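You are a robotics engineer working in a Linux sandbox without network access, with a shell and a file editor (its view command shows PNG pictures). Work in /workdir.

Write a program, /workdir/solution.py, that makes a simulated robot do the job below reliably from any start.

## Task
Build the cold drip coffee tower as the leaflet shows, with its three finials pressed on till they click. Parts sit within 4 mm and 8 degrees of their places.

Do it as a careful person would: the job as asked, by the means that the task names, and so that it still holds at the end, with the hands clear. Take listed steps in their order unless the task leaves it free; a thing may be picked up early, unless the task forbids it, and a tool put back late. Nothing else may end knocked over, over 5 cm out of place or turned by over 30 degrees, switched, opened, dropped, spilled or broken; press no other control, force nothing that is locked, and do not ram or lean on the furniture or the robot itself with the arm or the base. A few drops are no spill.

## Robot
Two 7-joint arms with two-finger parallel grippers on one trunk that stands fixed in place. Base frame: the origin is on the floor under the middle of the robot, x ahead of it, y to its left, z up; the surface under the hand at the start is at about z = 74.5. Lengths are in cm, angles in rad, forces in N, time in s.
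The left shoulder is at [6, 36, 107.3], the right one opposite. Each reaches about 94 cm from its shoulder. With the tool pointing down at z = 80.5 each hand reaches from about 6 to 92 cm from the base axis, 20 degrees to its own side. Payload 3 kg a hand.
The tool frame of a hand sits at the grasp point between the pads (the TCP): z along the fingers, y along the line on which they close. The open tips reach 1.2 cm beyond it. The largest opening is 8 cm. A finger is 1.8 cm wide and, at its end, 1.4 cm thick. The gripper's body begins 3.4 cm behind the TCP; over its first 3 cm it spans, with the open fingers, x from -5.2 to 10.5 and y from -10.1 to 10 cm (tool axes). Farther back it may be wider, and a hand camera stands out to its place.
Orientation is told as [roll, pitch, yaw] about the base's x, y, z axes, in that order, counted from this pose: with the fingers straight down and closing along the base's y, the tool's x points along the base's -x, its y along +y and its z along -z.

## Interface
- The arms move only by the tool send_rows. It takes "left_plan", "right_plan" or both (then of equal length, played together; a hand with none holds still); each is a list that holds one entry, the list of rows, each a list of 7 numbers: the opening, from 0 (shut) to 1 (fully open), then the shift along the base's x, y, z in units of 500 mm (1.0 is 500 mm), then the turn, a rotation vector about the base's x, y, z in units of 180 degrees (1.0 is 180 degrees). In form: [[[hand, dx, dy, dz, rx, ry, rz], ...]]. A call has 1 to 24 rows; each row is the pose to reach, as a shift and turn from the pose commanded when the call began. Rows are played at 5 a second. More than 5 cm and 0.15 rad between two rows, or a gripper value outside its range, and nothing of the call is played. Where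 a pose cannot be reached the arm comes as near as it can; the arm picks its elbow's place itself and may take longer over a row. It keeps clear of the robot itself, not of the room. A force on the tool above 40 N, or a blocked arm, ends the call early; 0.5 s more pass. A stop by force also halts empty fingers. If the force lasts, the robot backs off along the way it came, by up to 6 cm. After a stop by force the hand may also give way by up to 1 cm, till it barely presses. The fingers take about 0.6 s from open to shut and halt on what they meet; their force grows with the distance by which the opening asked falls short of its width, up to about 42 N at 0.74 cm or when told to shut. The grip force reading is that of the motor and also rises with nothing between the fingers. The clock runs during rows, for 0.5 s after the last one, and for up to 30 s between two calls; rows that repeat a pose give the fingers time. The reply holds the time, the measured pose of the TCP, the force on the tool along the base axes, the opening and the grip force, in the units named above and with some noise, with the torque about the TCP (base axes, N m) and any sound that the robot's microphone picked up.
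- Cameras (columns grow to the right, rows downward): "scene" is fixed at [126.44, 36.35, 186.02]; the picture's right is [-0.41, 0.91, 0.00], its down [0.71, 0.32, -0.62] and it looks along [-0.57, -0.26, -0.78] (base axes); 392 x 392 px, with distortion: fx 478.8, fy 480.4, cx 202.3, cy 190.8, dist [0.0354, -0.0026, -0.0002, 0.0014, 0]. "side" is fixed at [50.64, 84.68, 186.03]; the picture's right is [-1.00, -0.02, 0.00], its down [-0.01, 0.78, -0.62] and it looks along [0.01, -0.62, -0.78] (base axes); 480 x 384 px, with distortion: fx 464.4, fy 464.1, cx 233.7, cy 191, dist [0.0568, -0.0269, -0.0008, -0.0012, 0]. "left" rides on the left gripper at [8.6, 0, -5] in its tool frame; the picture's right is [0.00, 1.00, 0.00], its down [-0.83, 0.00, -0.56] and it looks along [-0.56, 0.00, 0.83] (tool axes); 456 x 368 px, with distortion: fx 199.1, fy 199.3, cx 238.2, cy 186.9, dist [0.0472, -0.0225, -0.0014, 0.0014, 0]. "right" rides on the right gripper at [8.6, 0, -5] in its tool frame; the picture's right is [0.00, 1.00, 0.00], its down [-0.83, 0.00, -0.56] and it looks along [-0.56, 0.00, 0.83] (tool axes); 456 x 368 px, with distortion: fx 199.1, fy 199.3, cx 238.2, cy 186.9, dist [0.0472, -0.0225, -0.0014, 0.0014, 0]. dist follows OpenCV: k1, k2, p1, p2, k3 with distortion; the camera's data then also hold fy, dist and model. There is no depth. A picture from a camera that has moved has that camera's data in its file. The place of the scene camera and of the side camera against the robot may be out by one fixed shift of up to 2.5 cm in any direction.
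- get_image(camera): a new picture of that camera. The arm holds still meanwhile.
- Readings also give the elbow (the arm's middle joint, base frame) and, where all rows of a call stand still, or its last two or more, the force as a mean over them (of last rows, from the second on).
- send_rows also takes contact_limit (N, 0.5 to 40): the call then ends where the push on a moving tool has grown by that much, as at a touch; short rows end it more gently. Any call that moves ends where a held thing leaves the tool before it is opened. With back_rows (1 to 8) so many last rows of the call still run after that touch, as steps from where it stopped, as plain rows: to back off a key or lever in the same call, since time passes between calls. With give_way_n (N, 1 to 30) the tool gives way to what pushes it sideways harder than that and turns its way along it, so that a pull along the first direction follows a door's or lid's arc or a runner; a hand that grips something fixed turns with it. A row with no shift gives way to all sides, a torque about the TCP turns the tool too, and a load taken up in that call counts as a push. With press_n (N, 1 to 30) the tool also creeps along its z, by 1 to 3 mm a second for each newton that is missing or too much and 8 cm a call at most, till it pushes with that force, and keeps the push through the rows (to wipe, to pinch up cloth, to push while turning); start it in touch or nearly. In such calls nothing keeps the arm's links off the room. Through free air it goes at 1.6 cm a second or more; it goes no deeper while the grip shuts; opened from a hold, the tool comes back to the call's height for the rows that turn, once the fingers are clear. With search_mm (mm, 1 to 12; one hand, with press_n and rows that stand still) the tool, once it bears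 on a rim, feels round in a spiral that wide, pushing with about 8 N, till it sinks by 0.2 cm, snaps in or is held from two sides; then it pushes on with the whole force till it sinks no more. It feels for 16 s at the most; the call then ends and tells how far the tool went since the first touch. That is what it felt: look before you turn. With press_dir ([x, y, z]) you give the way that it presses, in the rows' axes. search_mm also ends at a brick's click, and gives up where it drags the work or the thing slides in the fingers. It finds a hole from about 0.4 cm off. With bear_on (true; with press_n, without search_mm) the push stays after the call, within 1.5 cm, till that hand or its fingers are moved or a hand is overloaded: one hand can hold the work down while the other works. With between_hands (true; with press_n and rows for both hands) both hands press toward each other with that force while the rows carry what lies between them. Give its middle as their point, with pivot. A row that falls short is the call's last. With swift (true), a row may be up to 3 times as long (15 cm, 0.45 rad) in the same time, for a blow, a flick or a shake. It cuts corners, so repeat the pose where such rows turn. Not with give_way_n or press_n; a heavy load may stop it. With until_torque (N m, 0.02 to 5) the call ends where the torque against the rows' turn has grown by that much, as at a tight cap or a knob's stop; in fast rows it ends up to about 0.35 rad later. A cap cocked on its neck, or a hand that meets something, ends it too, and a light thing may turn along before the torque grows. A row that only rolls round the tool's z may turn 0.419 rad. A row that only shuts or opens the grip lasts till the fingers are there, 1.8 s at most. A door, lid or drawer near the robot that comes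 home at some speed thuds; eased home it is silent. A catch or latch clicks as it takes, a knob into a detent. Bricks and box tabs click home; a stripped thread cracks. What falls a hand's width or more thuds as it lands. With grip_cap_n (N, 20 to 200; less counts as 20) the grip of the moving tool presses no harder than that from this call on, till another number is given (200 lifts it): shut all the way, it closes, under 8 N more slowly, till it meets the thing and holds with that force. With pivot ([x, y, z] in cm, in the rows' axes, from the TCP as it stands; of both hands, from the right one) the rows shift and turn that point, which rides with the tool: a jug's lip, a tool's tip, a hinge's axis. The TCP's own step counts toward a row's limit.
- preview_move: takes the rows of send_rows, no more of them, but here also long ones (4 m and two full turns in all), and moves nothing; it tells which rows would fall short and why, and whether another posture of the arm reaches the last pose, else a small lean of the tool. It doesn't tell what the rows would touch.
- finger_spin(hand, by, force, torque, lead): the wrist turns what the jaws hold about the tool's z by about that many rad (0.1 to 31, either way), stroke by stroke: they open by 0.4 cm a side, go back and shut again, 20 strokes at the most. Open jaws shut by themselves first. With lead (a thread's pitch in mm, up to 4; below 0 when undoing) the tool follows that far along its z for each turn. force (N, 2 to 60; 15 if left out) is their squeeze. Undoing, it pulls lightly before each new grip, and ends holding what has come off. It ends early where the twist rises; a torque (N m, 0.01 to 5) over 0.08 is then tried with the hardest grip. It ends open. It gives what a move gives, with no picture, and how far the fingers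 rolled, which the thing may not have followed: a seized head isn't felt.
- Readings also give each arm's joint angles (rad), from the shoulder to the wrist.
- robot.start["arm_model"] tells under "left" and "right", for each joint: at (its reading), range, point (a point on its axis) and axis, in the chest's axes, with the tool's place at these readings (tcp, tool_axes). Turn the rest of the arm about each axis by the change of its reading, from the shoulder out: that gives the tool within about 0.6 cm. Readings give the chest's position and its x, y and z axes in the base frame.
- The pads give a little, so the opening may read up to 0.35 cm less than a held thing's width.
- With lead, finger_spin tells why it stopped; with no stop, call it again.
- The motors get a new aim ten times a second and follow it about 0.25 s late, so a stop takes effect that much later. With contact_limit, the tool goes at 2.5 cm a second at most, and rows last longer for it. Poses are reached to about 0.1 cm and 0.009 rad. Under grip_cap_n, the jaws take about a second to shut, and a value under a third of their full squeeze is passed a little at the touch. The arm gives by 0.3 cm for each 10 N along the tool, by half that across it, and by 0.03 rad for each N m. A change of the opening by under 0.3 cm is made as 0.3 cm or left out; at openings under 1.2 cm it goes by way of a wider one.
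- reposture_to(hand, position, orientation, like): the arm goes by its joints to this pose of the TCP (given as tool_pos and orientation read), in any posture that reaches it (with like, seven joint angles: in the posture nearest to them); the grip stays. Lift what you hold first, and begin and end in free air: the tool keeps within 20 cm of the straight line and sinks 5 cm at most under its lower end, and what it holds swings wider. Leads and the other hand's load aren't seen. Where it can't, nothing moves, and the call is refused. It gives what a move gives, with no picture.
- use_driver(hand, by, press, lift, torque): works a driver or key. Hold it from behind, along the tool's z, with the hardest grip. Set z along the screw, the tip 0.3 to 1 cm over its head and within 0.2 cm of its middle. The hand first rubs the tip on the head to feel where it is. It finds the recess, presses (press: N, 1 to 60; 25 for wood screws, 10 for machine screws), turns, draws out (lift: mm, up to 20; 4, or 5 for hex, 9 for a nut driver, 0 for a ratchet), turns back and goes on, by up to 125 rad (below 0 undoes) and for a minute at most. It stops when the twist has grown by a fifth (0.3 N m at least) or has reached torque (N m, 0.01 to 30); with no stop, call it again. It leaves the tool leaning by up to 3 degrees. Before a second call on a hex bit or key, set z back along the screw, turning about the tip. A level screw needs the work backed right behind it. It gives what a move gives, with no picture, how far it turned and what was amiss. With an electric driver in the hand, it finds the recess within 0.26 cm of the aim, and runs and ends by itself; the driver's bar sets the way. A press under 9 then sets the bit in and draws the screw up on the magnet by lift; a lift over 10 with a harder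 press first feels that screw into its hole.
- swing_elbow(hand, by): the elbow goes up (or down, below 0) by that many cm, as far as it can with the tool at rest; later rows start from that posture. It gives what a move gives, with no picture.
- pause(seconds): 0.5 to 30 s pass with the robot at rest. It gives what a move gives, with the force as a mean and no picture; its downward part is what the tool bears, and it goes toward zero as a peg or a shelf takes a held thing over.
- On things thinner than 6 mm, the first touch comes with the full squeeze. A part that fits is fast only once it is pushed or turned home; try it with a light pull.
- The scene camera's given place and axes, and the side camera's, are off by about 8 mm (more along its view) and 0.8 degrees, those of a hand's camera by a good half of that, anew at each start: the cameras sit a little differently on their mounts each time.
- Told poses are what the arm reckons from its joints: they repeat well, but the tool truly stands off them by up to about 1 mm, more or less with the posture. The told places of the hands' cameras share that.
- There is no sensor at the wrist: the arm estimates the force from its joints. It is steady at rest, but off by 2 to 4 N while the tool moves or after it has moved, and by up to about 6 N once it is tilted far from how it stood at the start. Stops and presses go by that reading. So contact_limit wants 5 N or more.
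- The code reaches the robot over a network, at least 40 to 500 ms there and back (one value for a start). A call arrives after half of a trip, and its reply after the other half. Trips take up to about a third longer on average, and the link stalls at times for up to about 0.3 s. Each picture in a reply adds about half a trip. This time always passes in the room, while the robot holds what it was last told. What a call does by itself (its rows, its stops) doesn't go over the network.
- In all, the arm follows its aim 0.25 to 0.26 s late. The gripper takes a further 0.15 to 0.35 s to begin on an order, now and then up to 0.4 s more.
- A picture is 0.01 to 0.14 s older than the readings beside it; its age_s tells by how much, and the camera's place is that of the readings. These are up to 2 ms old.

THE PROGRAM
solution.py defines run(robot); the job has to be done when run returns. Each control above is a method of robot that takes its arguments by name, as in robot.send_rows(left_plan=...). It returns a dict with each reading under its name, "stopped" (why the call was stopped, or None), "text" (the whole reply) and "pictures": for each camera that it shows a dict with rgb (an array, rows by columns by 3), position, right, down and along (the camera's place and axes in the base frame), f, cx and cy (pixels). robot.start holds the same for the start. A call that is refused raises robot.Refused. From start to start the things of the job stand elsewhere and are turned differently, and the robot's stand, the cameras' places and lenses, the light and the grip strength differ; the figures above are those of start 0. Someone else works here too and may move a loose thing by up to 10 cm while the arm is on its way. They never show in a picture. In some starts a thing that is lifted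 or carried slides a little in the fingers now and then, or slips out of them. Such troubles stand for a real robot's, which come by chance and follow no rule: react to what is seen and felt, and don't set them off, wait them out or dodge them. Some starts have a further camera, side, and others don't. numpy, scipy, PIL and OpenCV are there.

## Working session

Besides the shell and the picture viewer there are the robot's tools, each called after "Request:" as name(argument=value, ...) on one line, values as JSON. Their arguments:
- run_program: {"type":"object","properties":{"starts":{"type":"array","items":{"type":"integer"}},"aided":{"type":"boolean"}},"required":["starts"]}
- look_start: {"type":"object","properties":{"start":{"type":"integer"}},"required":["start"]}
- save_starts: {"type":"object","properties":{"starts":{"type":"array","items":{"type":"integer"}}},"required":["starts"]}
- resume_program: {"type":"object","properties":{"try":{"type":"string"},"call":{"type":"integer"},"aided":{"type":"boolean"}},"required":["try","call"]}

Start 0 reads:
time_s: 0.0
left_tool_pos: [53.14, 12.52, 103.54]
left_orientation: [0.0, 0.0, 0.0]
left_force: [0.0, 0.0, 0.0]
left_ft_torque: [0.0, 0.0, 0.0]
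left_finger_gap: 8.01
left_gripper_force: 0.1
left_joint angles: [0.36, -0.023, 0.103, 2.192, 0.002, 0.972, 0.461]
left_elbow: [12.7, 32.6, 139.1]
right_tool_pos: [53.42, -29.08, 107.46]
right_orientation: [0.0, 0.0, 0.0]
right_force: [0.0, 0.0, 0.0]
right_ft_torque: [0.0, 0.0, 0.0]
right_finger_gap: 8.01
right_gripper_force: 0.1
right_joint angles: [0.059, -0.206, 0.082, 2.292, 0.019, 1.056, 0.129]
right_elbow: [7.6, -35.21, 139.91]
chest position: [-0.01, 0.0, 107.29]
chest axes: [[1.0, 0.0, 0.0], [0.0, 1.0, 0.0], [0.0, 0.0, 1.0]]
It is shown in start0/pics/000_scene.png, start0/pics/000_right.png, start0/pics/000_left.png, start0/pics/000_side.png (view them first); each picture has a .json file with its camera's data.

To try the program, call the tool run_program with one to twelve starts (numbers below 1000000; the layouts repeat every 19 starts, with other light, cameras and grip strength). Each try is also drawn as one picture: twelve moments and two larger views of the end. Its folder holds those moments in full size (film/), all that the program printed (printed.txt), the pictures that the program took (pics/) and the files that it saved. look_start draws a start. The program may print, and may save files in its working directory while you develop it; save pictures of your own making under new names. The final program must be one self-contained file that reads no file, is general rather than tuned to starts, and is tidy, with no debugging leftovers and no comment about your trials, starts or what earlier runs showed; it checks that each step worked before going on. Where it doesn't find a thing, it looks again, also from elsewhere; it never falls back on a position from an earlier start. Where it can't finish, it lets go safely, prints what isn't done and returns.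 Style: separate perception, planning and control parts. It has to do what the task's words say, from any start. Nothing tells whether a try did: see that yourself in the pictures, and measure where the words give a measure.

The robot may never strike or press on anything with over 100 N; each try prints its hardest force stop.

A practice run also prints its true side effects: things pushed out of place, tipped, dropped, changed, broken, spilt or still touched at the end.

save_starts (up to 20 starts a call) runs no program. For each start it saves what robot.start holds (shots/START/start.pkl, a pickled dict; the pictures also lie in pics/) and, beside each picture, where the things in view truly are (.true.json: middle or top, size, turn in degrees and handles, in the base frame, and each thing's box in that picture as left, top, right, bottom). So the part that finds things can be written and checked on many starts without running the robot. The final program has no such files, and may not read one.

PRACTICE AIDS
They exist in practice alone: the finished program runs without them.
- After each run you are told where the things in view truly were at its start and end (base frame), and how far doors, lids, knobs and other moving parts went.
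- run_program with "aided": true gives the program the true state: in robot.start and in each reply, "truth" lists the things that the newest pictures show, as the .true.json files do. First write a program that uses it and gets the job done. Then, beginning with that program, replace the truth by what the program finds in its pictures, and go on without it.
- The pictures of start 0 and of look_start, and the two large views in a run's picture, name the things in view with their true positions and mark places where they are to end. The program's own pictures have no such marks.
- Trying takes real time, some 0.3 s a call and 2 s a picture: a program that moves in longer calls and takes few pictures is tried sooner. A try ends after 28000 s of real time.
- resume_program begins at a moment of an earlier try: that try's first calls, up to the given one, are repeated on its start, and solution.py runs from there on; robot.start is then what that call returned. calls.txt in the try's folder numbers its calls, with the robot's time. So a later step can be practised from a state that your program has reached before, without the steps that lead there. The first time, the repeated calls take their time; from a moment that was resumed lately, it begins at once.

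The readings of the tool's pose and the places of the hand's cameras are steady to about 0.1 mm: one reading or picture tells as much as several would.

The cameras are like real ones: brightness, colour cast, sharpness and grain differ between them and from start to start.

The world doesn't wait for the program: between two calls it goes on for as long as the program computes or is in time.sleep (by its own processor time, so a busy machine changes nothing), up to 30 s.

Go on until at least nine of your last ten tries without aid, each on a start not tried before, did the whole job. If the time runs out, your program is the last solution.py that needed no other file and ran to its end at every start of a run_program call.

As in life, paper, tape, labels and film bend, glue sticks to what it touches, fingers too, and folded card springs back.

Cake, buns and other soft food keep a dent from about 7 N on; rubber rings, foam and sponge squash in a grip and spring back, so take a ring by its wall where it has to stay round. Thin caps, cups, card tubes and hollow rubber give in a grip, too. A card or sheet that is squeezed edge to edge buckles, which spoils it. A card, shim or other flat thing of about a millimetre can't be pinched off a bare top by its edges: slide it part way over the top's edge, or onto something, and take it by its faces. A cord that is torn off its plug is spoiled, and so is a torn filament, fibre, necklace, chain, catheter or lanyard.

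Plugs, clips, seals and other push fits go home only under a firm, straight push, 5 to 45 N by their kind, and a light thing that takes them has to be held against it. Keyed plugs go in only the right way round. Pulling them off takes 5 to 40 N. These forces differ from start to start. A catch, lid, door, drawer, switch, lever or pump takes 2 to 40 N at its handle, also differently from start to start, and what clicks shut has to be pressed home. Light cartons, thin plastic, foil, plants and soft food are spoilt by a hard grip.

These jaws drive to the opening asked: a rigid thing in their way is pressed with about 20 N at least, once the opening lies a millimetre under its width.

```bash
cd /workdir; ls -laR . | head -50; nproc; free -g; python3 -c "import cv2, numpy, scipy; print(cv2.__version__, numpy.__version__, scipy.__version__)"
```

```text
.:
total 16
drwxr-xr-x  4 agent agent 4096 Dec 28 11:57 .
drwxr-xr-x 22 root  root  4096 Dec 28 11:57 ..
drwxr-xr-x  2 agent agent 4096 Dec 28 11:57 pics
drwxr-xr-x  3 agent agent 4096 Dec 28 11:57 start0

./pics:
total 8
drwxr-xr-x 2 agent agent 4096 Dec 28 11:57 .
drwxr-xr-x 4 agent agent 4096 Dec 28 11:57 ..

./start0:
total 12
drwxr-xr-x 3 agent agent 4096 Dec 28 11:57 .
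drwxr-xr-x 4 agent agent 4096 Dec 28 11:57 ..
drwxr-xr-x 2 agent agent 4096 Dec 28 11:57 pics

./start0/pics:
total 1188
drwxr-xr-x 2 agent agent   4096 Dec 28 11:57 .
drwxr-xr-x 3 agent agent   4096 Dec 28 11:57 ..
-rw-r--r-- 1 agent agent    269 Jan  1  1970 000_left.json
-rw-r--r-- 1 agent agent 299555 Jan  1  1970 000_left.png
-rw-r--r-- 1 agent agent    271 Jan  1  1970 000_right.json
-rw-r--r-- 1 agent agent 280849 Jan  1  1970 000_right.png
-rw-r--r-- 1 agent agent    271 Jan  1  1970 000_scene.json
-rw-r--r-- 1 agent agent 289469 Jan  1  1970 000_scene.png
-rw-r--r-- 1 agent agent    275 Jan  1  1970 000_side.json
-rw-r--r-- 1 agent agent 314354 Jan  1  1970 000_side.png
2
               total        used        free      shared  buff/cache   available
Mem:               3           0           3           0           0           3
Swap:              0           0           0
4.12.0 2.3.5 1.16.1
```

View /workdir/start0/pics/000_scene.png

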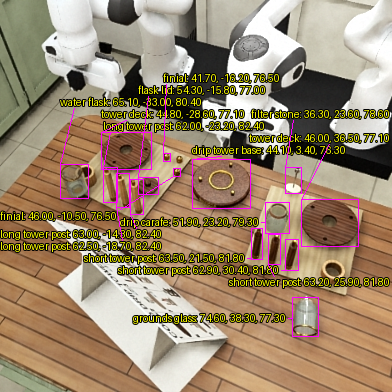

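View /workdir/start0/pics/000_right.png

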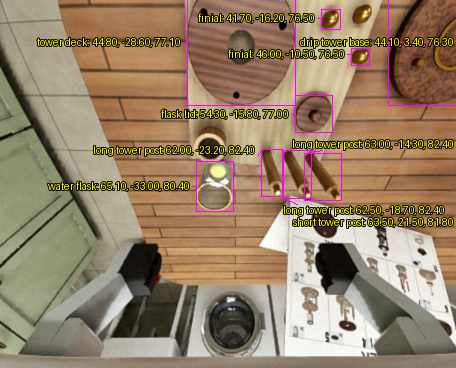

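View /workdir/start0/pics/000_left.png

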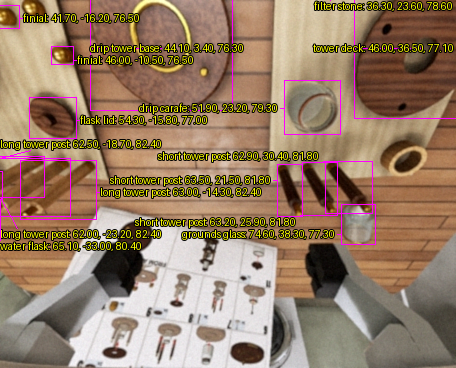

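View /workdir/start0/pics/000_side.png

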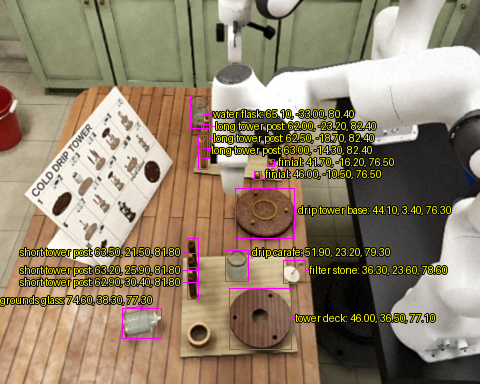

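Request:
save_starts(starts=[0,1,2,3,4,5,6,7,8,9,10,11,12,13,14,15,16,17,18])

```text
shots/0: start.pkl, pics/000_scene.true.json, pics/000_right.true.json, pics/000_left.true.json, pics/000_side.true.json
shots/1: start.pkl, pics/000_scene.true.json, pics/000_right.true.json, pics/000_left.true.json, pics/000_side.true.json
shots/2: start.pkl, pics/000_scene.true.json, pics/000_right.true.json, pics/000_left.true.json, pics/000_side.true.json
shots/3: start.pkl, pics/000_scene.true.json, pics/000_right.true.json, pics/000_left.true.json, pics/000_side.true.json
shots/4: start.pkl, pics/000_scene.true.json, pics/000_right.true.json, pics/000_left.true.json, pics/000_side.true.json
shots/5: start.pkl, pics/000_scene.true.json, pics/000_right.true.json, pics/000_left.true.json, pics/000_side.true.json
shots/6: start.pkl, pics/000_scene.true.json, pics/000_right.true.json, pics/000_left.true.json, pics/000_side.true.json
shots/7: start.pkl, pics/000_scene.true.json, pics/000_right.true.json, pics/000_left.true.json, pics/000_side.true.json
shots/8: start.pkl, pics/000_scene.true.json, pics/000_right.true.json, pics/000_left.true.json, pics/000_side.true.json
shots/9: start.pkl, pics/000_scene.true.json, pics/000_right.true.json, pics/000_left.true.json, pics/000_side.true.json
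shots/10: start.pkl, pics/000_scene.true.json, pics/000_right.true.json, pics/000_left.true.json, pics/000_side.true.json
shots/11: start.pkl, pics/000_scene.true.json, pics/000_right.true.json, pics/000_left.true.json, pics/000_side.true.json
shots/12: start.pkl, pics/000_scene.true.json, pics/000_right.true.json, pics/000_left.true.json, pics/000_side.true.json
shots/13: start.pkl, pics/000_scene.true.json, pics/000_right.true.json, pics/000_left.true.json, pics/000_side.true.json
shots/14: start.pkl, pics/000_scene.true.json, pics/000_right.true.json, pics/000_left.true.json, pics/000_side.true.json
shots/15: start.pkl, pics/000_scene.true.json, pics/000_right.true.json, pics/000_left.true.json, pics/000_side.true.json
shots/16: start.pkl, pics/000_scene.true.json, pics/000_right.true.json, pics/000_left.true.json, pics/000_side.true.json
shots/17: start.pkl, pics/000_scene.true.json, pics/000_right.true.json, pics/000_left.true.json, pics/000_side.true.json
shots/18: start.pkl, pics/000_scene.true.json, pics/000_right.true.json, pics/000_left.true.json, pics/000_side.true.json
```

```bash
cd /workdir; cat start0/pics/*.json; ls -R shots | head -40
```

```text
{"position": [44.43, 12.4, 108.62], "right": [0.0006, 1.0, 0.0022], "down": [0.8272, -0.0018, 0.562], "along": [0.562, 0.0014, -0.8272], "f": 199.1, "cx": 238.2, "cy": 186.9, "fy": 199.3, "dist": [0.0472, -0.0225, -0.0014, 0.0014, 0], "model": "radial", "age_s": 0.092}{"position": [44.84, -29.07, 112.47], "right": [0.0005, 1.0, 0.0013], "down": [0.827, -0.0012, 0.5621], "along": [0.5621, 0.0008, -0.827], "f": 199.1, "cx": 238.2, "cy": 186.9, "fy": 199.3, "dist": [0.0472, -0.0225, -0.0014, 0.0014, 0], "model": "radial", "age_s": 0.097}{"position": [126.44, 36.35, 186.02], "right": [-0.4147, 0.91, 0.0], "down":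 [0.7125, 0.3247, -0.622], "along": [-0.566, -0.2579, -0.783], "f": 478.8, "cx": 202.3, "cy": 190.8, "fy": 480.4, "dist": [0.0354, -0.0026, -0.0002, 0.0014, 0], "model": "radial", "age_s": 0.114}{"position": [50.64, 84.68, 186.03], "right": [-0.9999, -0.017, 0.0], "down": [-0.0132, 0.7808, -0.6246], "along": [0.0106, -0.6245, -0.781], "f": 464.4, "cx": 233.7, "cy": 191.0, "fy": 464.1, "dist": [0.0568, -0.0269, -0.0008, -0.0012, 0], "model": "radial", "age_s": 0.099}shots:
0
1
10
11
12
13
14
15
16
17
18
2
3
4
5
6
7
8
9

shots/0:
pics
start.pkl

shots/0/pics:
000_left.json
000_left.png
000_left.true.json
000_right.json
000_right.png
000_right.true.json
000_scene.json
000_scene.png
000_scene.true.json
000_side.json
000_side.png
000_side.true.json

shots/1:
```

```bash
cd /workdir; python3 -c "
import json,pickle
for c in ['scene','side','left','right']:
    print(c)
    d=json.load(open(f'shots/0/pics/000_{c}.true.json'))
    if isinstance(d,dict):
        for k,v in d.items(): print(k,v)
    else:
        for t in d: print(t)
s=pickle.load(open('shots/0/start.pkl','rb'))
for k,v in s.items():
    if k=='pictures':
        for c,p in v.items(): print(c,{a:(b if a!='rgb' else b.shape) for a,b in p.items()})
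    else: print(k,repr(v))
"
```

```text
scene
time_s 0.0
things [{'name': 'drip tower base', 'centre': [44.1, 3.4, 76.3], 'size': [17.6, 17.6, 3.7], 'yaw': 85.0, 'tilt': 0, 'foot_top_z': [74.5, 78.2], 'box': [192, 159, 250, 208]}, {'name': 'drip carafe', 'centre': [51.9, 23.2, 79.3], 'size': [6.0, 6.0, 7.6], 'yaw': -86.0, 'tilt': 0, 'foot_top_z': [75.5, 83.1], 'box': [265, 202, 289, 233]}, {'name': 'short tower post', 'centre': [62.9, 30.4, 81.8], 'size': [2.0, 2.0, 12.7], 'yaw': -86.0, 'tilt': 0, 'foot_top_z': [75.5, 88.2], 'box': [285, 239, 298, 270]}, {'name': 'long tower post', 'centre': [63.0, -14.3, 82.4], 'size': [2.0, 2.0, 13.9], 'yaw': -96.0, 'tilt': 0, 'foot_top_z': [75.5, 89.4], 'box': [130, 179, 143, 214]}, {'name': 'short tower post', 'centre': [63.2, 25.9, 81.8], 'size': [2.0, 2.0, 12.7], 'yaw': -86.0, 'tilt': 0, 'foot_top_z': [75.5, 88.2], 'box': [268, 234, 280, 264]}, {'name': 'long tower post', 'centre': [62.5, -18.7, 82.4], 'size': [2.0, 2.0, 13.9], 'yaw': -96.0, 'tilt': 0, 'foot_top_z': [75.5, 89.4], 'box': [116, 173, 129, 207]}, {'name': 'short tower post', 'centre': [63.5, 21.5, 81.8], 'size': [2.0, 2.0, 12.7], 'yaw': -86.0, 'tilt': 0, 'foot_top_z': [75.5, 88.2], 'box': [251, 228, 262, 259]}, {'name': 'long tower post', 'centre': [62.0, -23.2, 82.4], 'size': [2.0, 2.0, 13.9], 'yaw': -96.0, 'tilt': 0, 'foot_top_z': [75.5, 89.4], 'box': [103, 167, 117, 202]}, {'name': 'tower deck', 'centre': [46.0, 36.5, 77.1], 'size': [15.4, 15.4, 0.8], 'yaw': -86.0, 'tilt': 0, 'foot_top_z': [76.7, 77.5], 'box': [301, 199, 358, 246]}, {'name': 'tower deck', 'centre': [44.8, -28.6, 77.1], 'size': [15.4, 15.4, 0.8], 'yaw': -96.0, 'tilt': 0, 'foot_top_z': [76.7, 77.5], 'box': [101, 132, 151, 169]}, {'name': 'grounds glass', 'centre': [74.6, 38.3, 77.3], 'size': [5.6, 5.6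, 8.8], 'yaw': 104.0, 'tilt': 90, 'foot_top_z': [73.7, 81.0], 'box': [292, 297, 318, 336]}, {'name': 'filter stone', 'centre': [36.3, 23.6, 78.6], 'size': [4.7, 4.7, 7.2], 'yaw': 28.0, 'tilt': 19, 'foot_top_z': [74.2, 83.0], 'box': [285, 167, 301, 193]}, {'name': 'water flask', 'centre': [65.1, -33.0, 80.4], 'size': [6.0, 6.0, 11.8], 'yaw': 3.0, 'tilt': 0, 'foot_top_z': [74.5, 86.3], 'box': [60, 164, 88, 198]}, {'name': 'flask lid', 'centre': [54.3, -15.8, 77.0], 'size': [6.2, 6.2, 3.0], 'yaw': -96.0, 'tilt': 0, 'foot_top_z': [75.5, 78.5], 'box': [138, 177, 158, 194]}, {'name': 'finial', 'centre': [46.0, -10.5, 76.5], 'size': [2.0, 2.0, 2.1], 'yaw': -60.0, 'tilt': 0, 'foot_top_z': [75.5, 77.6], 'box': [173, 168, 180, 176]}, {'name': 'finial', 'centre': [41.7, -16.2, 76.5], 'size': [2.0, 2.0, 2.1], 'yaw': -90.0, 'tilt': 0, 'foot_top_z': [75.5, 77.6], 'box': [163, 153, 170, 161]}]
side
time_s 0.0
things [{'name': 'drip tower base', 'centre': [44.1, 3.4, 76.3], 'size': [17.6, 17.6, 3.7], 'yaw': 85.0, 'tilt': 0, 'foot_top_z': [74.5, 78.2], 'box': [235, 188, 294, 238]}, {'name': 'drip carafe', 'centre': [51.9, 23.2, 79.3], 'size': [6.0, 6.0, 7.6], 'yaw': -86.0, 'tilt': 0, 'foot_top_z': [75.5, 83.1], 'box': [225, 250, 248, 281]}, {'name': 'short tower post', 'centre': [62.9, 30.4, 81.8], 'size': [2.0, 2.0, 12.7], 'yaw': -86.0, 'tilt': 0, 'foot_top_z': [75.5, 88.2], 'box': [187, 270, 198, 299]}, {'name': 'long tower post', 'centre': [63.0, -14.3, 82.4], 'size': [2.0, 2.0, 13.9], 'yaw': -96.0, 'tilt': 0, 'foot_top_z': [75.5, 89.4], 'box': [198, 135, 207, 169]}, {'name': 'short tower post', 'centre': [63.2, 25.9, 81.8], 'size': [2.0, 2.0, 12.7], 'yaw': -86.0, 'tilt': 0, 'foot_top_z': [75.5, 88.2], 'box': [187, 253, 198, 282]}, {'name': 'long tower post', 'centre': [62.5, -18.7, 82.4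], 'size': [2.0, 2.0, 13.9], 'yaw': -96.0, 'tilt': 0, 'foot_top_z': [75.5, 89.4], 'box': [201, 124, 209, 158]}, {'name': 'short tower post', 'centre': [63.5, 21.5, 81.8], 'size': [2.0, 2.0, 12.7], 'yaw': -86.0, 'tilt': 0, 'foot_top_z': [75.5, 88.2], 'box': [187, 238, 198, 267]}, {'name': 'long tower post', 'centre': [62.0, -23.2, 82.4], 'size': [2.0, 2.0, 13.9], 'yaw': -96.0, 'tilt': 0, 'foot_top_z': [75.5, 89.4], 'box': [203, 114, 211, 148]}, {'name': 'tower deck', 'centre': [46.0, 36.5, 77.1], 'size': [15.4, 15.4, 0.8], 'yaw': -86.0, 'tilt': 0, 'foot_top_z': [76.7, 77.5], 'box': [229, 288, 291, 349]}, {'name': 'tower deck', 'centre': [44.8, -28.6, 77.1], 'size': [15.4, 15.4, 0.8], 'yaw': -96.0, 'tilt': 0, 'foot_top_z': [76.7, 77.5]}, {'name': 'grounds glass', 'centre': [74.6, 38.3, 77.3], 'size': [5.6, 5.6, 8.8], 'yaw': 104.0, 'tilt': 90, 'foot_top_z': [73.7, 81.0], 'box': [122, 308, 161, 338]}, {'name': 'filter stone', 'centre': [36.3, 23.6, 78.6], 'size': [4.7, 4.7, 7.2], 'yaw': 28.0, 'tilt': 19, 'foot_top_z': [74.2, 83.0], 'box': [283, 260, 305, 283]}, {'name': 'water flask', 'centre': [65.1, -33.0, 80.4], 'size': [6.0, 6.0, 11.8], 'yaw': 3.0, 'tilt': 0, 'foot_top_z': [74.5, 86.3], 'box': [190, 95, 209, 128]}, {'name': 'flask lid', 'centre': [54.3, -15.8, 77.0], 'size': [6.2, 6.2, 3.0], 'yaw': -96.0, 'tilt': 0, 'foot_top_z': [75.5, 78.5]}, {'name': 'finial', 'centre': [46.0, -10.5, 76.5], 'size': [2.0, 2.0, 2.1], 'yaw': -60.0, 'tilt': 0, 'foot_top_z': [75.5, 77.6], 'box': [254, 171, 261, 179]}, {'name': 'finial', 'centre': [41.7, -16.2, 76.5], 'size': [2.0, 2.0, 2.1], 'yaw': -90.0, 'tilt': 0, 'foot_top_z': [75.5, 77.6], 'box': [267, 159, 274, 166]}]
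left
time_s 0.0
things [{'name': 'drip tower base', 'centre': [44.1, 3.4, 76.3], 'size': [17.6, 17.6, 3.7], 'yaw': 85.0, 'tilt': 0, 'foot_top_z': [74.5, 78.2], 'box': [90, -19, 232, 110]}, {'name': 'drip carafe', 'centre': [51.9, 23.2, 79.3], 'size': [6.0, 6.0, 7.6], 'yaw': -86.0, 'tilt': 0, 'foot_top_z': [75.5, 83.1], 'box': [284, 80, 340, 134]}, {'name': 'short tower post', 'centre': [62.9, 30.4, 81.8], 'size': [2.0, 2.0, 12.7], 'yaw': -86.0, 'tilt': 0, 'foot_top_z': [75.5, 88.2], 'box': [325, 161, 372, 213]}, {'name': 'long tower post', 'centre': [63.0, -14.3, 82.4], 'size': [2.0, 2.0, 13.9], 'yaw': -96.0, 'tilt': 0, 'foot_top_z': [75.5, 89.4], 'box': [20, 160, 96, 219]}, {'name': 'short tower post', 'centre': [63.2, 25.9, 81.8], 'size': [2.0, 2.0, 12.7], 'yaw': -86.0, 'tilt': 0, 'foot_top_z': [75.5, 88.2], 'box': [302, 162, 337, 215]}, {'name': 'long tower post', 'centre': [62.5, -18.7, 82.4], 'size': [2.0, 2.0, 13.9], 'yaw': -96.0, 'tilt': 0, 'foot_top_z': [75.5, 89.4], 'box': [-10, 158, 70, 216]}, {'name': 'short tower post', 'centre': [63.5, 21.5, 81.8], 'size': [2.0, 2.0, 12.7], 'yaw': -86.0, 'tilt': 0, 'foot_top_z': [75.5, 88.2], 'box': [277, 164, 302, 216]}, {'name': 'long tower post', 'centre': [62.0, -23.2, 82.4], 'size': [2.0, 2.0, 13.9], 'yaw': -96.0, 'tilt': 0, 'foot_top_z': [75.5, 89.4], 'box': [-10, 156, 44, 197]}, {'name': 'tower deck', 'centre': [46.0, 36.5, 77.1], 'size': [15.4, 15.4, 0.8], 'yaw': -86.0, 'tilt': 0, 'foot_top_z': [76.7, 77.5], 'box': [354, -19, 489, 118]}, {'name': 'tower deck', 'centre': [44.8, -28.6, 77.1], 'size': [15.4, 15.4, 0.8], 'yaw': -96.0, 'tilt': 0, 'foot_top_z': [76.7, 77.5]}, {'name': 'grounds glass', 'centre': [74.6, 38.3, 77.3], 'size': [5.6, 5.6, 8.8], 'yaw': 104.0, 'tilt': 90, 'foot_top_z': [73.7, 81.0], 'box': [341, 204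, 375, 244]}, {'name': 'filter stone', 'centre': [36.3, 23.6, 78.6], 'size': [4.7, 4.7, 7.2], 'yaw': 28.0, 'tilt': 19, 'foot_top_z': [74.2, 83.0], 'box': [314, -19, 347, -9]}, {'name': 'water flask', 'centre': [65.1, -33.0, 80.4], 'size': [6.0, 6.0, 11.8], 'yaw': 3.0, 'tilt': 0, 'foot_top_z': [74.5, 86.3], 'box': [-10, 171, 2, 199]}, {'name': 'flask lid', 'centre': [54.3, -15.8, 77.0], 'size': [6.2, 6.2, 3.0], 'yaw': -96.0, 'tilt': 0, 'foot_top_z': [75.5, 78.5], 'box': [29, 97, 76, 138]}, {'name': 'finial', 'centre': [46.0, -10.5, 76.5], 'size': [2.0, 2.0, 2.1], 'yaw': -60.0, 'tilt': 0, 'foot_top_z': [75.5, 77.6], 'box': [51, 46, 73, 64]}, {'name': 'finial', 'centre': [41.7, -16.2, 76.5], 'size': [2.0, 2.0, 2.1], 'yaw': -90.0, 'tilt': 0, 'foot_top_z': [75.5, 77.6], 'box': [-5, 5, 19, 28]}]
right
time_s 0.0
things [{'name': 'drip tower base', 'centre': [44.1, 3.4, 76.3], 'size': [17.6, 17.6, 3.7], 'yaw': 85.0, 'tilt': 0, 'foot_top_z': [74.5, 78.2], 'box': [388, -19, 488, 105]}, {'name': 'drip carafe', 'centre': [51.9, 23.2, 79.3], 'size': [6.0, 6.0, 7.6], 'yaw': -86.0, 'tilt': 0, 'foot_top_z': [75.5, 83.1]}, {'name': 'short tower post', 'centre': [62.9, 30.4, 81.8], 'size': [2.0, 2.0, 12.7], 'yaw': -86.0, 'tilt': 0, 'foot_top_z': [75.5, 88.2]}, {'name': 'long tower post', 'centre': [63.0, -14.3, 82.4], 'size': [2.0, 2.0, 13.9], 'yaw': -96.0, 'tilt': 0, 'foot_top_z': [75.5, 89.4], 'box': [304, 153, 341, 200]}, {'name': 'short tower post', 'centre': [63.2, 25.9, 81.8], 'size': [2.0, 2.0, 12.7], 'yaw': -86.0, 'tilt': 0, 'foot_top_z': [75.5, 88.2]}, {'name': 'long tower post', 'centre': [62.5, -18.7, 82.4], 'size': [2.0, 2.0, 13.9], 'yaw': -96.0, 'tilt': 0, 'foot_top_z': [75.5, 89.4], 'box': [283, 150, 311, 198]}, {'name': 'short tower post', 'centre': [63.5, 21.5, 81.8], 'size':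 [2.0, 2.0, 12.7], 'yaw': -86.0, 'tilt': 0, 'foot_top_z': [75.5, 88.2], 'box': [480, 155, 489, 167]}, {'name': 'long tower post', 'centre': [62.0, -23.2, 82.4], 'size': [2.0, 2.0, 13.9], 'yaw': -96.0, 'tilt': 0, 'foot_top_z': [75.5, 89.4], 'box': [261, 149, 282, 196]}, {'name': 'tower deck', 'centre': [46.0, 36.5, 77.1], 'size': [15.4, 15.4, 0.8], 'yaw': -86.0, 'tilt': 0, 'foot_top_z': [76.7, 77.5]}, {'name': 'tower deck', 'centre': [44.8, -28.6, 77.1], 'size': [15.4, 15.4, 0.8], 'yaw': -96.0, 'tilt': 0, 'foot_top_z': [76.7, 77.5], 'box': [187, -19, 295, 105]}, {'name': 'grounds glass', 'centre': [74.6, 38.3, 77.3], 'size': [5.6, 5.6, 8.8], 'yaw': 104.0, 'tilt': 90, 'foot_top_z': [73.7, 81.0]}, {'name': 'filter stone', 'centre': [36.3, 23.6, 78.6], 'size': [4.7, 4.7, 7.2], 'yaw': 28.0, 'tilt': 19, 'foot_top_z': [74.2, 83.0]}, {'name': 'water flask', 'centre': [65.1, -33.0, 80.4], 'size': [6.0, 6.0, 11.8], 'yaw': 3.0, 'tilt': 0, 'foot_top_z': [74.5, 86.3], 'box': [196, 161, 233, 211]}, {'name': 'flask lid', 'centre': [54.3, -15.8, 77.0], 'size': [6.2, 6.2, 3.0], 'yaw': -96.0, 'tilt': 0, 'foot_top_z': [75.5, 78.5], 'box': [295, 95, 332, 132]}, {'name': 'finial', 'centre': [46.0, -10.5, 76.5], 'size': [2.0, 2.0, 2.1], 'yaw': -60.0, 'tilt': 0, 'foot_top_z': [75.5, 77.6], 'box': [351, 48, 369, 65]}, {'name': 'finial', 'centre': [41.7, -16.2, 76.5], 'size': [2.0, 2.0, 2.1], 'yaw': -90.0, 'tilt': 0, 'foot_top_z': [75.5, 77.6], 'box': [321, 9, 340, 29]}]
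stopped None
text 'time_s: 0.0\nleft_tool_pos: [53.14, 12.52, 103.54]\nleft_orientation: [0.0, 0.0, 0.0]\nleft_force: [0.0, 0.0, 0.0]\nleft_ft_torque: [0.0, 0.0, 0.0]\nleft_finger_gap: 8.01\nleft_gripper_force: 0.1\nleft_joint angles: [0.36, -0.023, 0.103, 2.192, 0.002, 0.972, 0.461]\nleft_elbow: [12.7, 32.6, 139.1]\nright_tool_pos: [53.42, -29.08, 107.46]\nright_orientation: [0.0, 0.0, 0.0]\nright_force: [0.0, 0.0, 0.0]\nright_ft_torque: [0.0, 0.0, 0.0]\nright_finger_gap: 8.01\nright_gripper_force: 0.1\nright_joint angles: [0.059, -0.206, 0.082, 2.292, 0.019, 1.056, 0.129]\nright_elbow: [7.6, -35.21, 139.91]\nchest position: [-0.01, 0.0, 107.29]\nchest axes: [[1.0, 0.0, 0.0], [0.0, 1.0, 0.0], [0.0, 0.0, 1.0]]'
time_s 0.0
left_tool_pos [53.14, 12.52, 103.54]
left_orientation [0.0, 0.0, 0.0]
left_force [0.0, 0.0, 0.0]
left_ft_torque [0.0, 0.0, 0.0]
left_finger_gap 8.01
left_gripper_force 0.1
left_joint angles [0.36, -0.023, 0.103, 2.192, 0.002, 0.972, 0.461]
left_elbow [12.7, 32.6, 139.1]
right_tool_pos [53.42, -29.08, 107.46]
right_orientation [0.0, 0.0, 0.0]
right_force [0.0, 0.0, 0.0]
right_ft_torque [0.0, 0.0, 0.0]
right_finger_gap 8.01
right_gripper_force 0.1
right_joint angles [0.059, -0.206, 0.082, 2.292, 0.019, 1.056, 0.129]
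right_elbow [7.6, -35.21, 139.91]
chest position [-0.01, 0.0, 107.29]
chest axes [[1.0, 0.0, 0.0], [0.0, 1.0, 0.0], [0.0, 0.0, 1.0]]
scene {'position': array([126.44,  36.35, 186.02]), 'right': array([-0.4147,  0.91  ,  0.    ]), 'down': array([ 0.7125,  0.3247, -0.622 ]), 'along': array([-0.566 , -0.2579, -0.783 ]), 'f': 478.8, 'cx': 202.3, 'cy': 190.8, 'fy': 480.4, 'dist': array([ 0.0354, -0.0026, -0.0002,  0.0014,  0.    ]), 'model': 'radial', 'age_s': 0.114, 'rgb': (392, 392, 3)}
right {'position': array([ 44.84, -29.07, 112.47]), 'right': array([5.0e-04, 1.0e+00, 1.3e-03]), 'down': array([ 0.827 , -0.0012,  0.5621]), 'along': array([ 5.621e-01,  8.000e-04, -8.270e-01]), 'f': 199.1, 'cx': 238.2, 'cy': 186.9, 'fy': 199.3, 'dist': array([ 0.0472, -0.0225, -0.0014,  0.0014,  0.    ]), 'model': 'radial', 'age_s': 0.097, 'rgb': (368, 456, 3)}
left {'position': array([ 44.43,  12.4 , 108.62]), 'right': array([6.0e-04, 1.0e+00, 2.2e-03]), 'down': array([ 0.8272, -0.0018,  0.562 ]), 'along': array([ 0.562 ,  0.0014, -0.8272]), 'f': 199.1, 'cx': 238.2, 'cy': 186.9, 'fy': 199.3, 'dist': array([ 0.0472, -0.0225, -0.0014,  0.0014,  0.    ]), 'model': 'radial', 'age_s': 0.092, 'rgb': (368, 456, 3)}
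side {'position': array([ 50.64,  84.68, 186.03]), 'right': array([-0.9999, -0.017 ,  0.    ]), 'down': array([-0.0132,  0.7808, -0.6246]), 'along': array([ 0.0106, -0.6245, -0.781 ]), 'f': 464.4, 'cx': 233.7, 'cy': 191.0, 'fy': 464.1, 'dist': array([ 0.0568, -0.0269, -0.0008, -0.0012,  0.    ]), 'model': 'radial', 'age_s': 0.099, 'rgb': (384, 480, 3)}
arm_model {'left': {'at': [0.35884, -0.02339, 0.10297, 2.19266, 0.00244, 0.97267, 0.46077], 'range': [[-2.86234, 2.86234], [-1.72788, 1.72788], [-2.86234, 2.86234], [0.10472, 3.03687], [-2.86234, 2.86234], [-0.57596, 3.12414], [-3.64774, 2.07694]], 'point': [[6.0, 36.0, 0.0], [6.0, 36.0, 0.0], [5.31, 36.26, 31.59], [12.69, 32.58, 31.78], [45.27, 16.41, 16.96], [45.27, 16.41, 16.96], [53.15, 12.51, 6.26]], 'axis': [[0.0, 0.0, -1.0], [0.3511, 0.9363, 0.0], [0.0218, -0.0082, -0.9997], [0.4455, 0.8953, 0.0024], [-0.7402, 0.3669, 0.5635], [0.4444, 0.8959, 0.0004], [0.0003, -0.0006, 1.0]], 'slides': [False, False, False, False, False, False, False], 'tcp': [53.15, 12.51, -3.74], 'tool_axes': [[-1.0, -0.0004, 0.0003], [-0.0004, 1.0, 0.0006], [-0.0003, 0.0006, -1.0]]}, 'right': {'at': [0.05969, -0.20543, 0.08151, 2.29074, 0.0192, 1.05575, 0.12968], 'range': [[-2.86234, 2.86234], [-1.72788, 1.72788], [-2.86234, 2.86234], [0.10472, 3.03687], [-2.86234, 2.86234], [-0.57596, 3.12414], [-3.64774, 2.07694]], 'point': [[6.0, -36.0, 0.0], [6.0, -36.0, 0.0], [-0.43, -36.38, 30.94], [7.56, -35.23, 32.61], [44.71, -30.22, 20.87], [44.71, -30.22, 20.87], [53.43, -29.08, 10.17]], 'axis': [[0.0, 0.0, 1.0], [-0.0596, 0.9982, 0.0], [-0.2036, -0.0122, 0.979], [-0.1389, 0.9902, -0.0166], [0.8629, 0.1128, -0.4927], [-0.1296, 0.9916, 0.0], [-0.0002, 0.0, -1.0]], 'slides': [False, False, False, False, False, False, False], 'tcp': [53.43, -29.08, 0.17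], 'tool_axes': [[-1.0, -0.0003, 0.0002], [-0.0003, 1.0, 0.0], [-0.0002, 0.0, -1.0]]}}
```

```bash
cd /workdir; mkdir -p v; cat > up.py <<'E'
import sys,cv2
src,dst,s=sys.argv[1],sys.argv[2],float(sys.argv[3])
im=cv2.imread(src)
if len(sys.argv)>4:
    x0,y0,x1,y1=map(int,sys.argv[4:8]); im=im[y0:y1,x0:x1]
cv2.imwrite(dst,cv2.resize(im,None,fx=s,fy=s,interpolation=cv2.INTER_CUBIC))
E
python3 up.py shots/0/pics/000_scene.png v/a.png 3; python3 up.py shots/0/pics/000_side.png v/b.png 2.5
```

```text
(no output)
```

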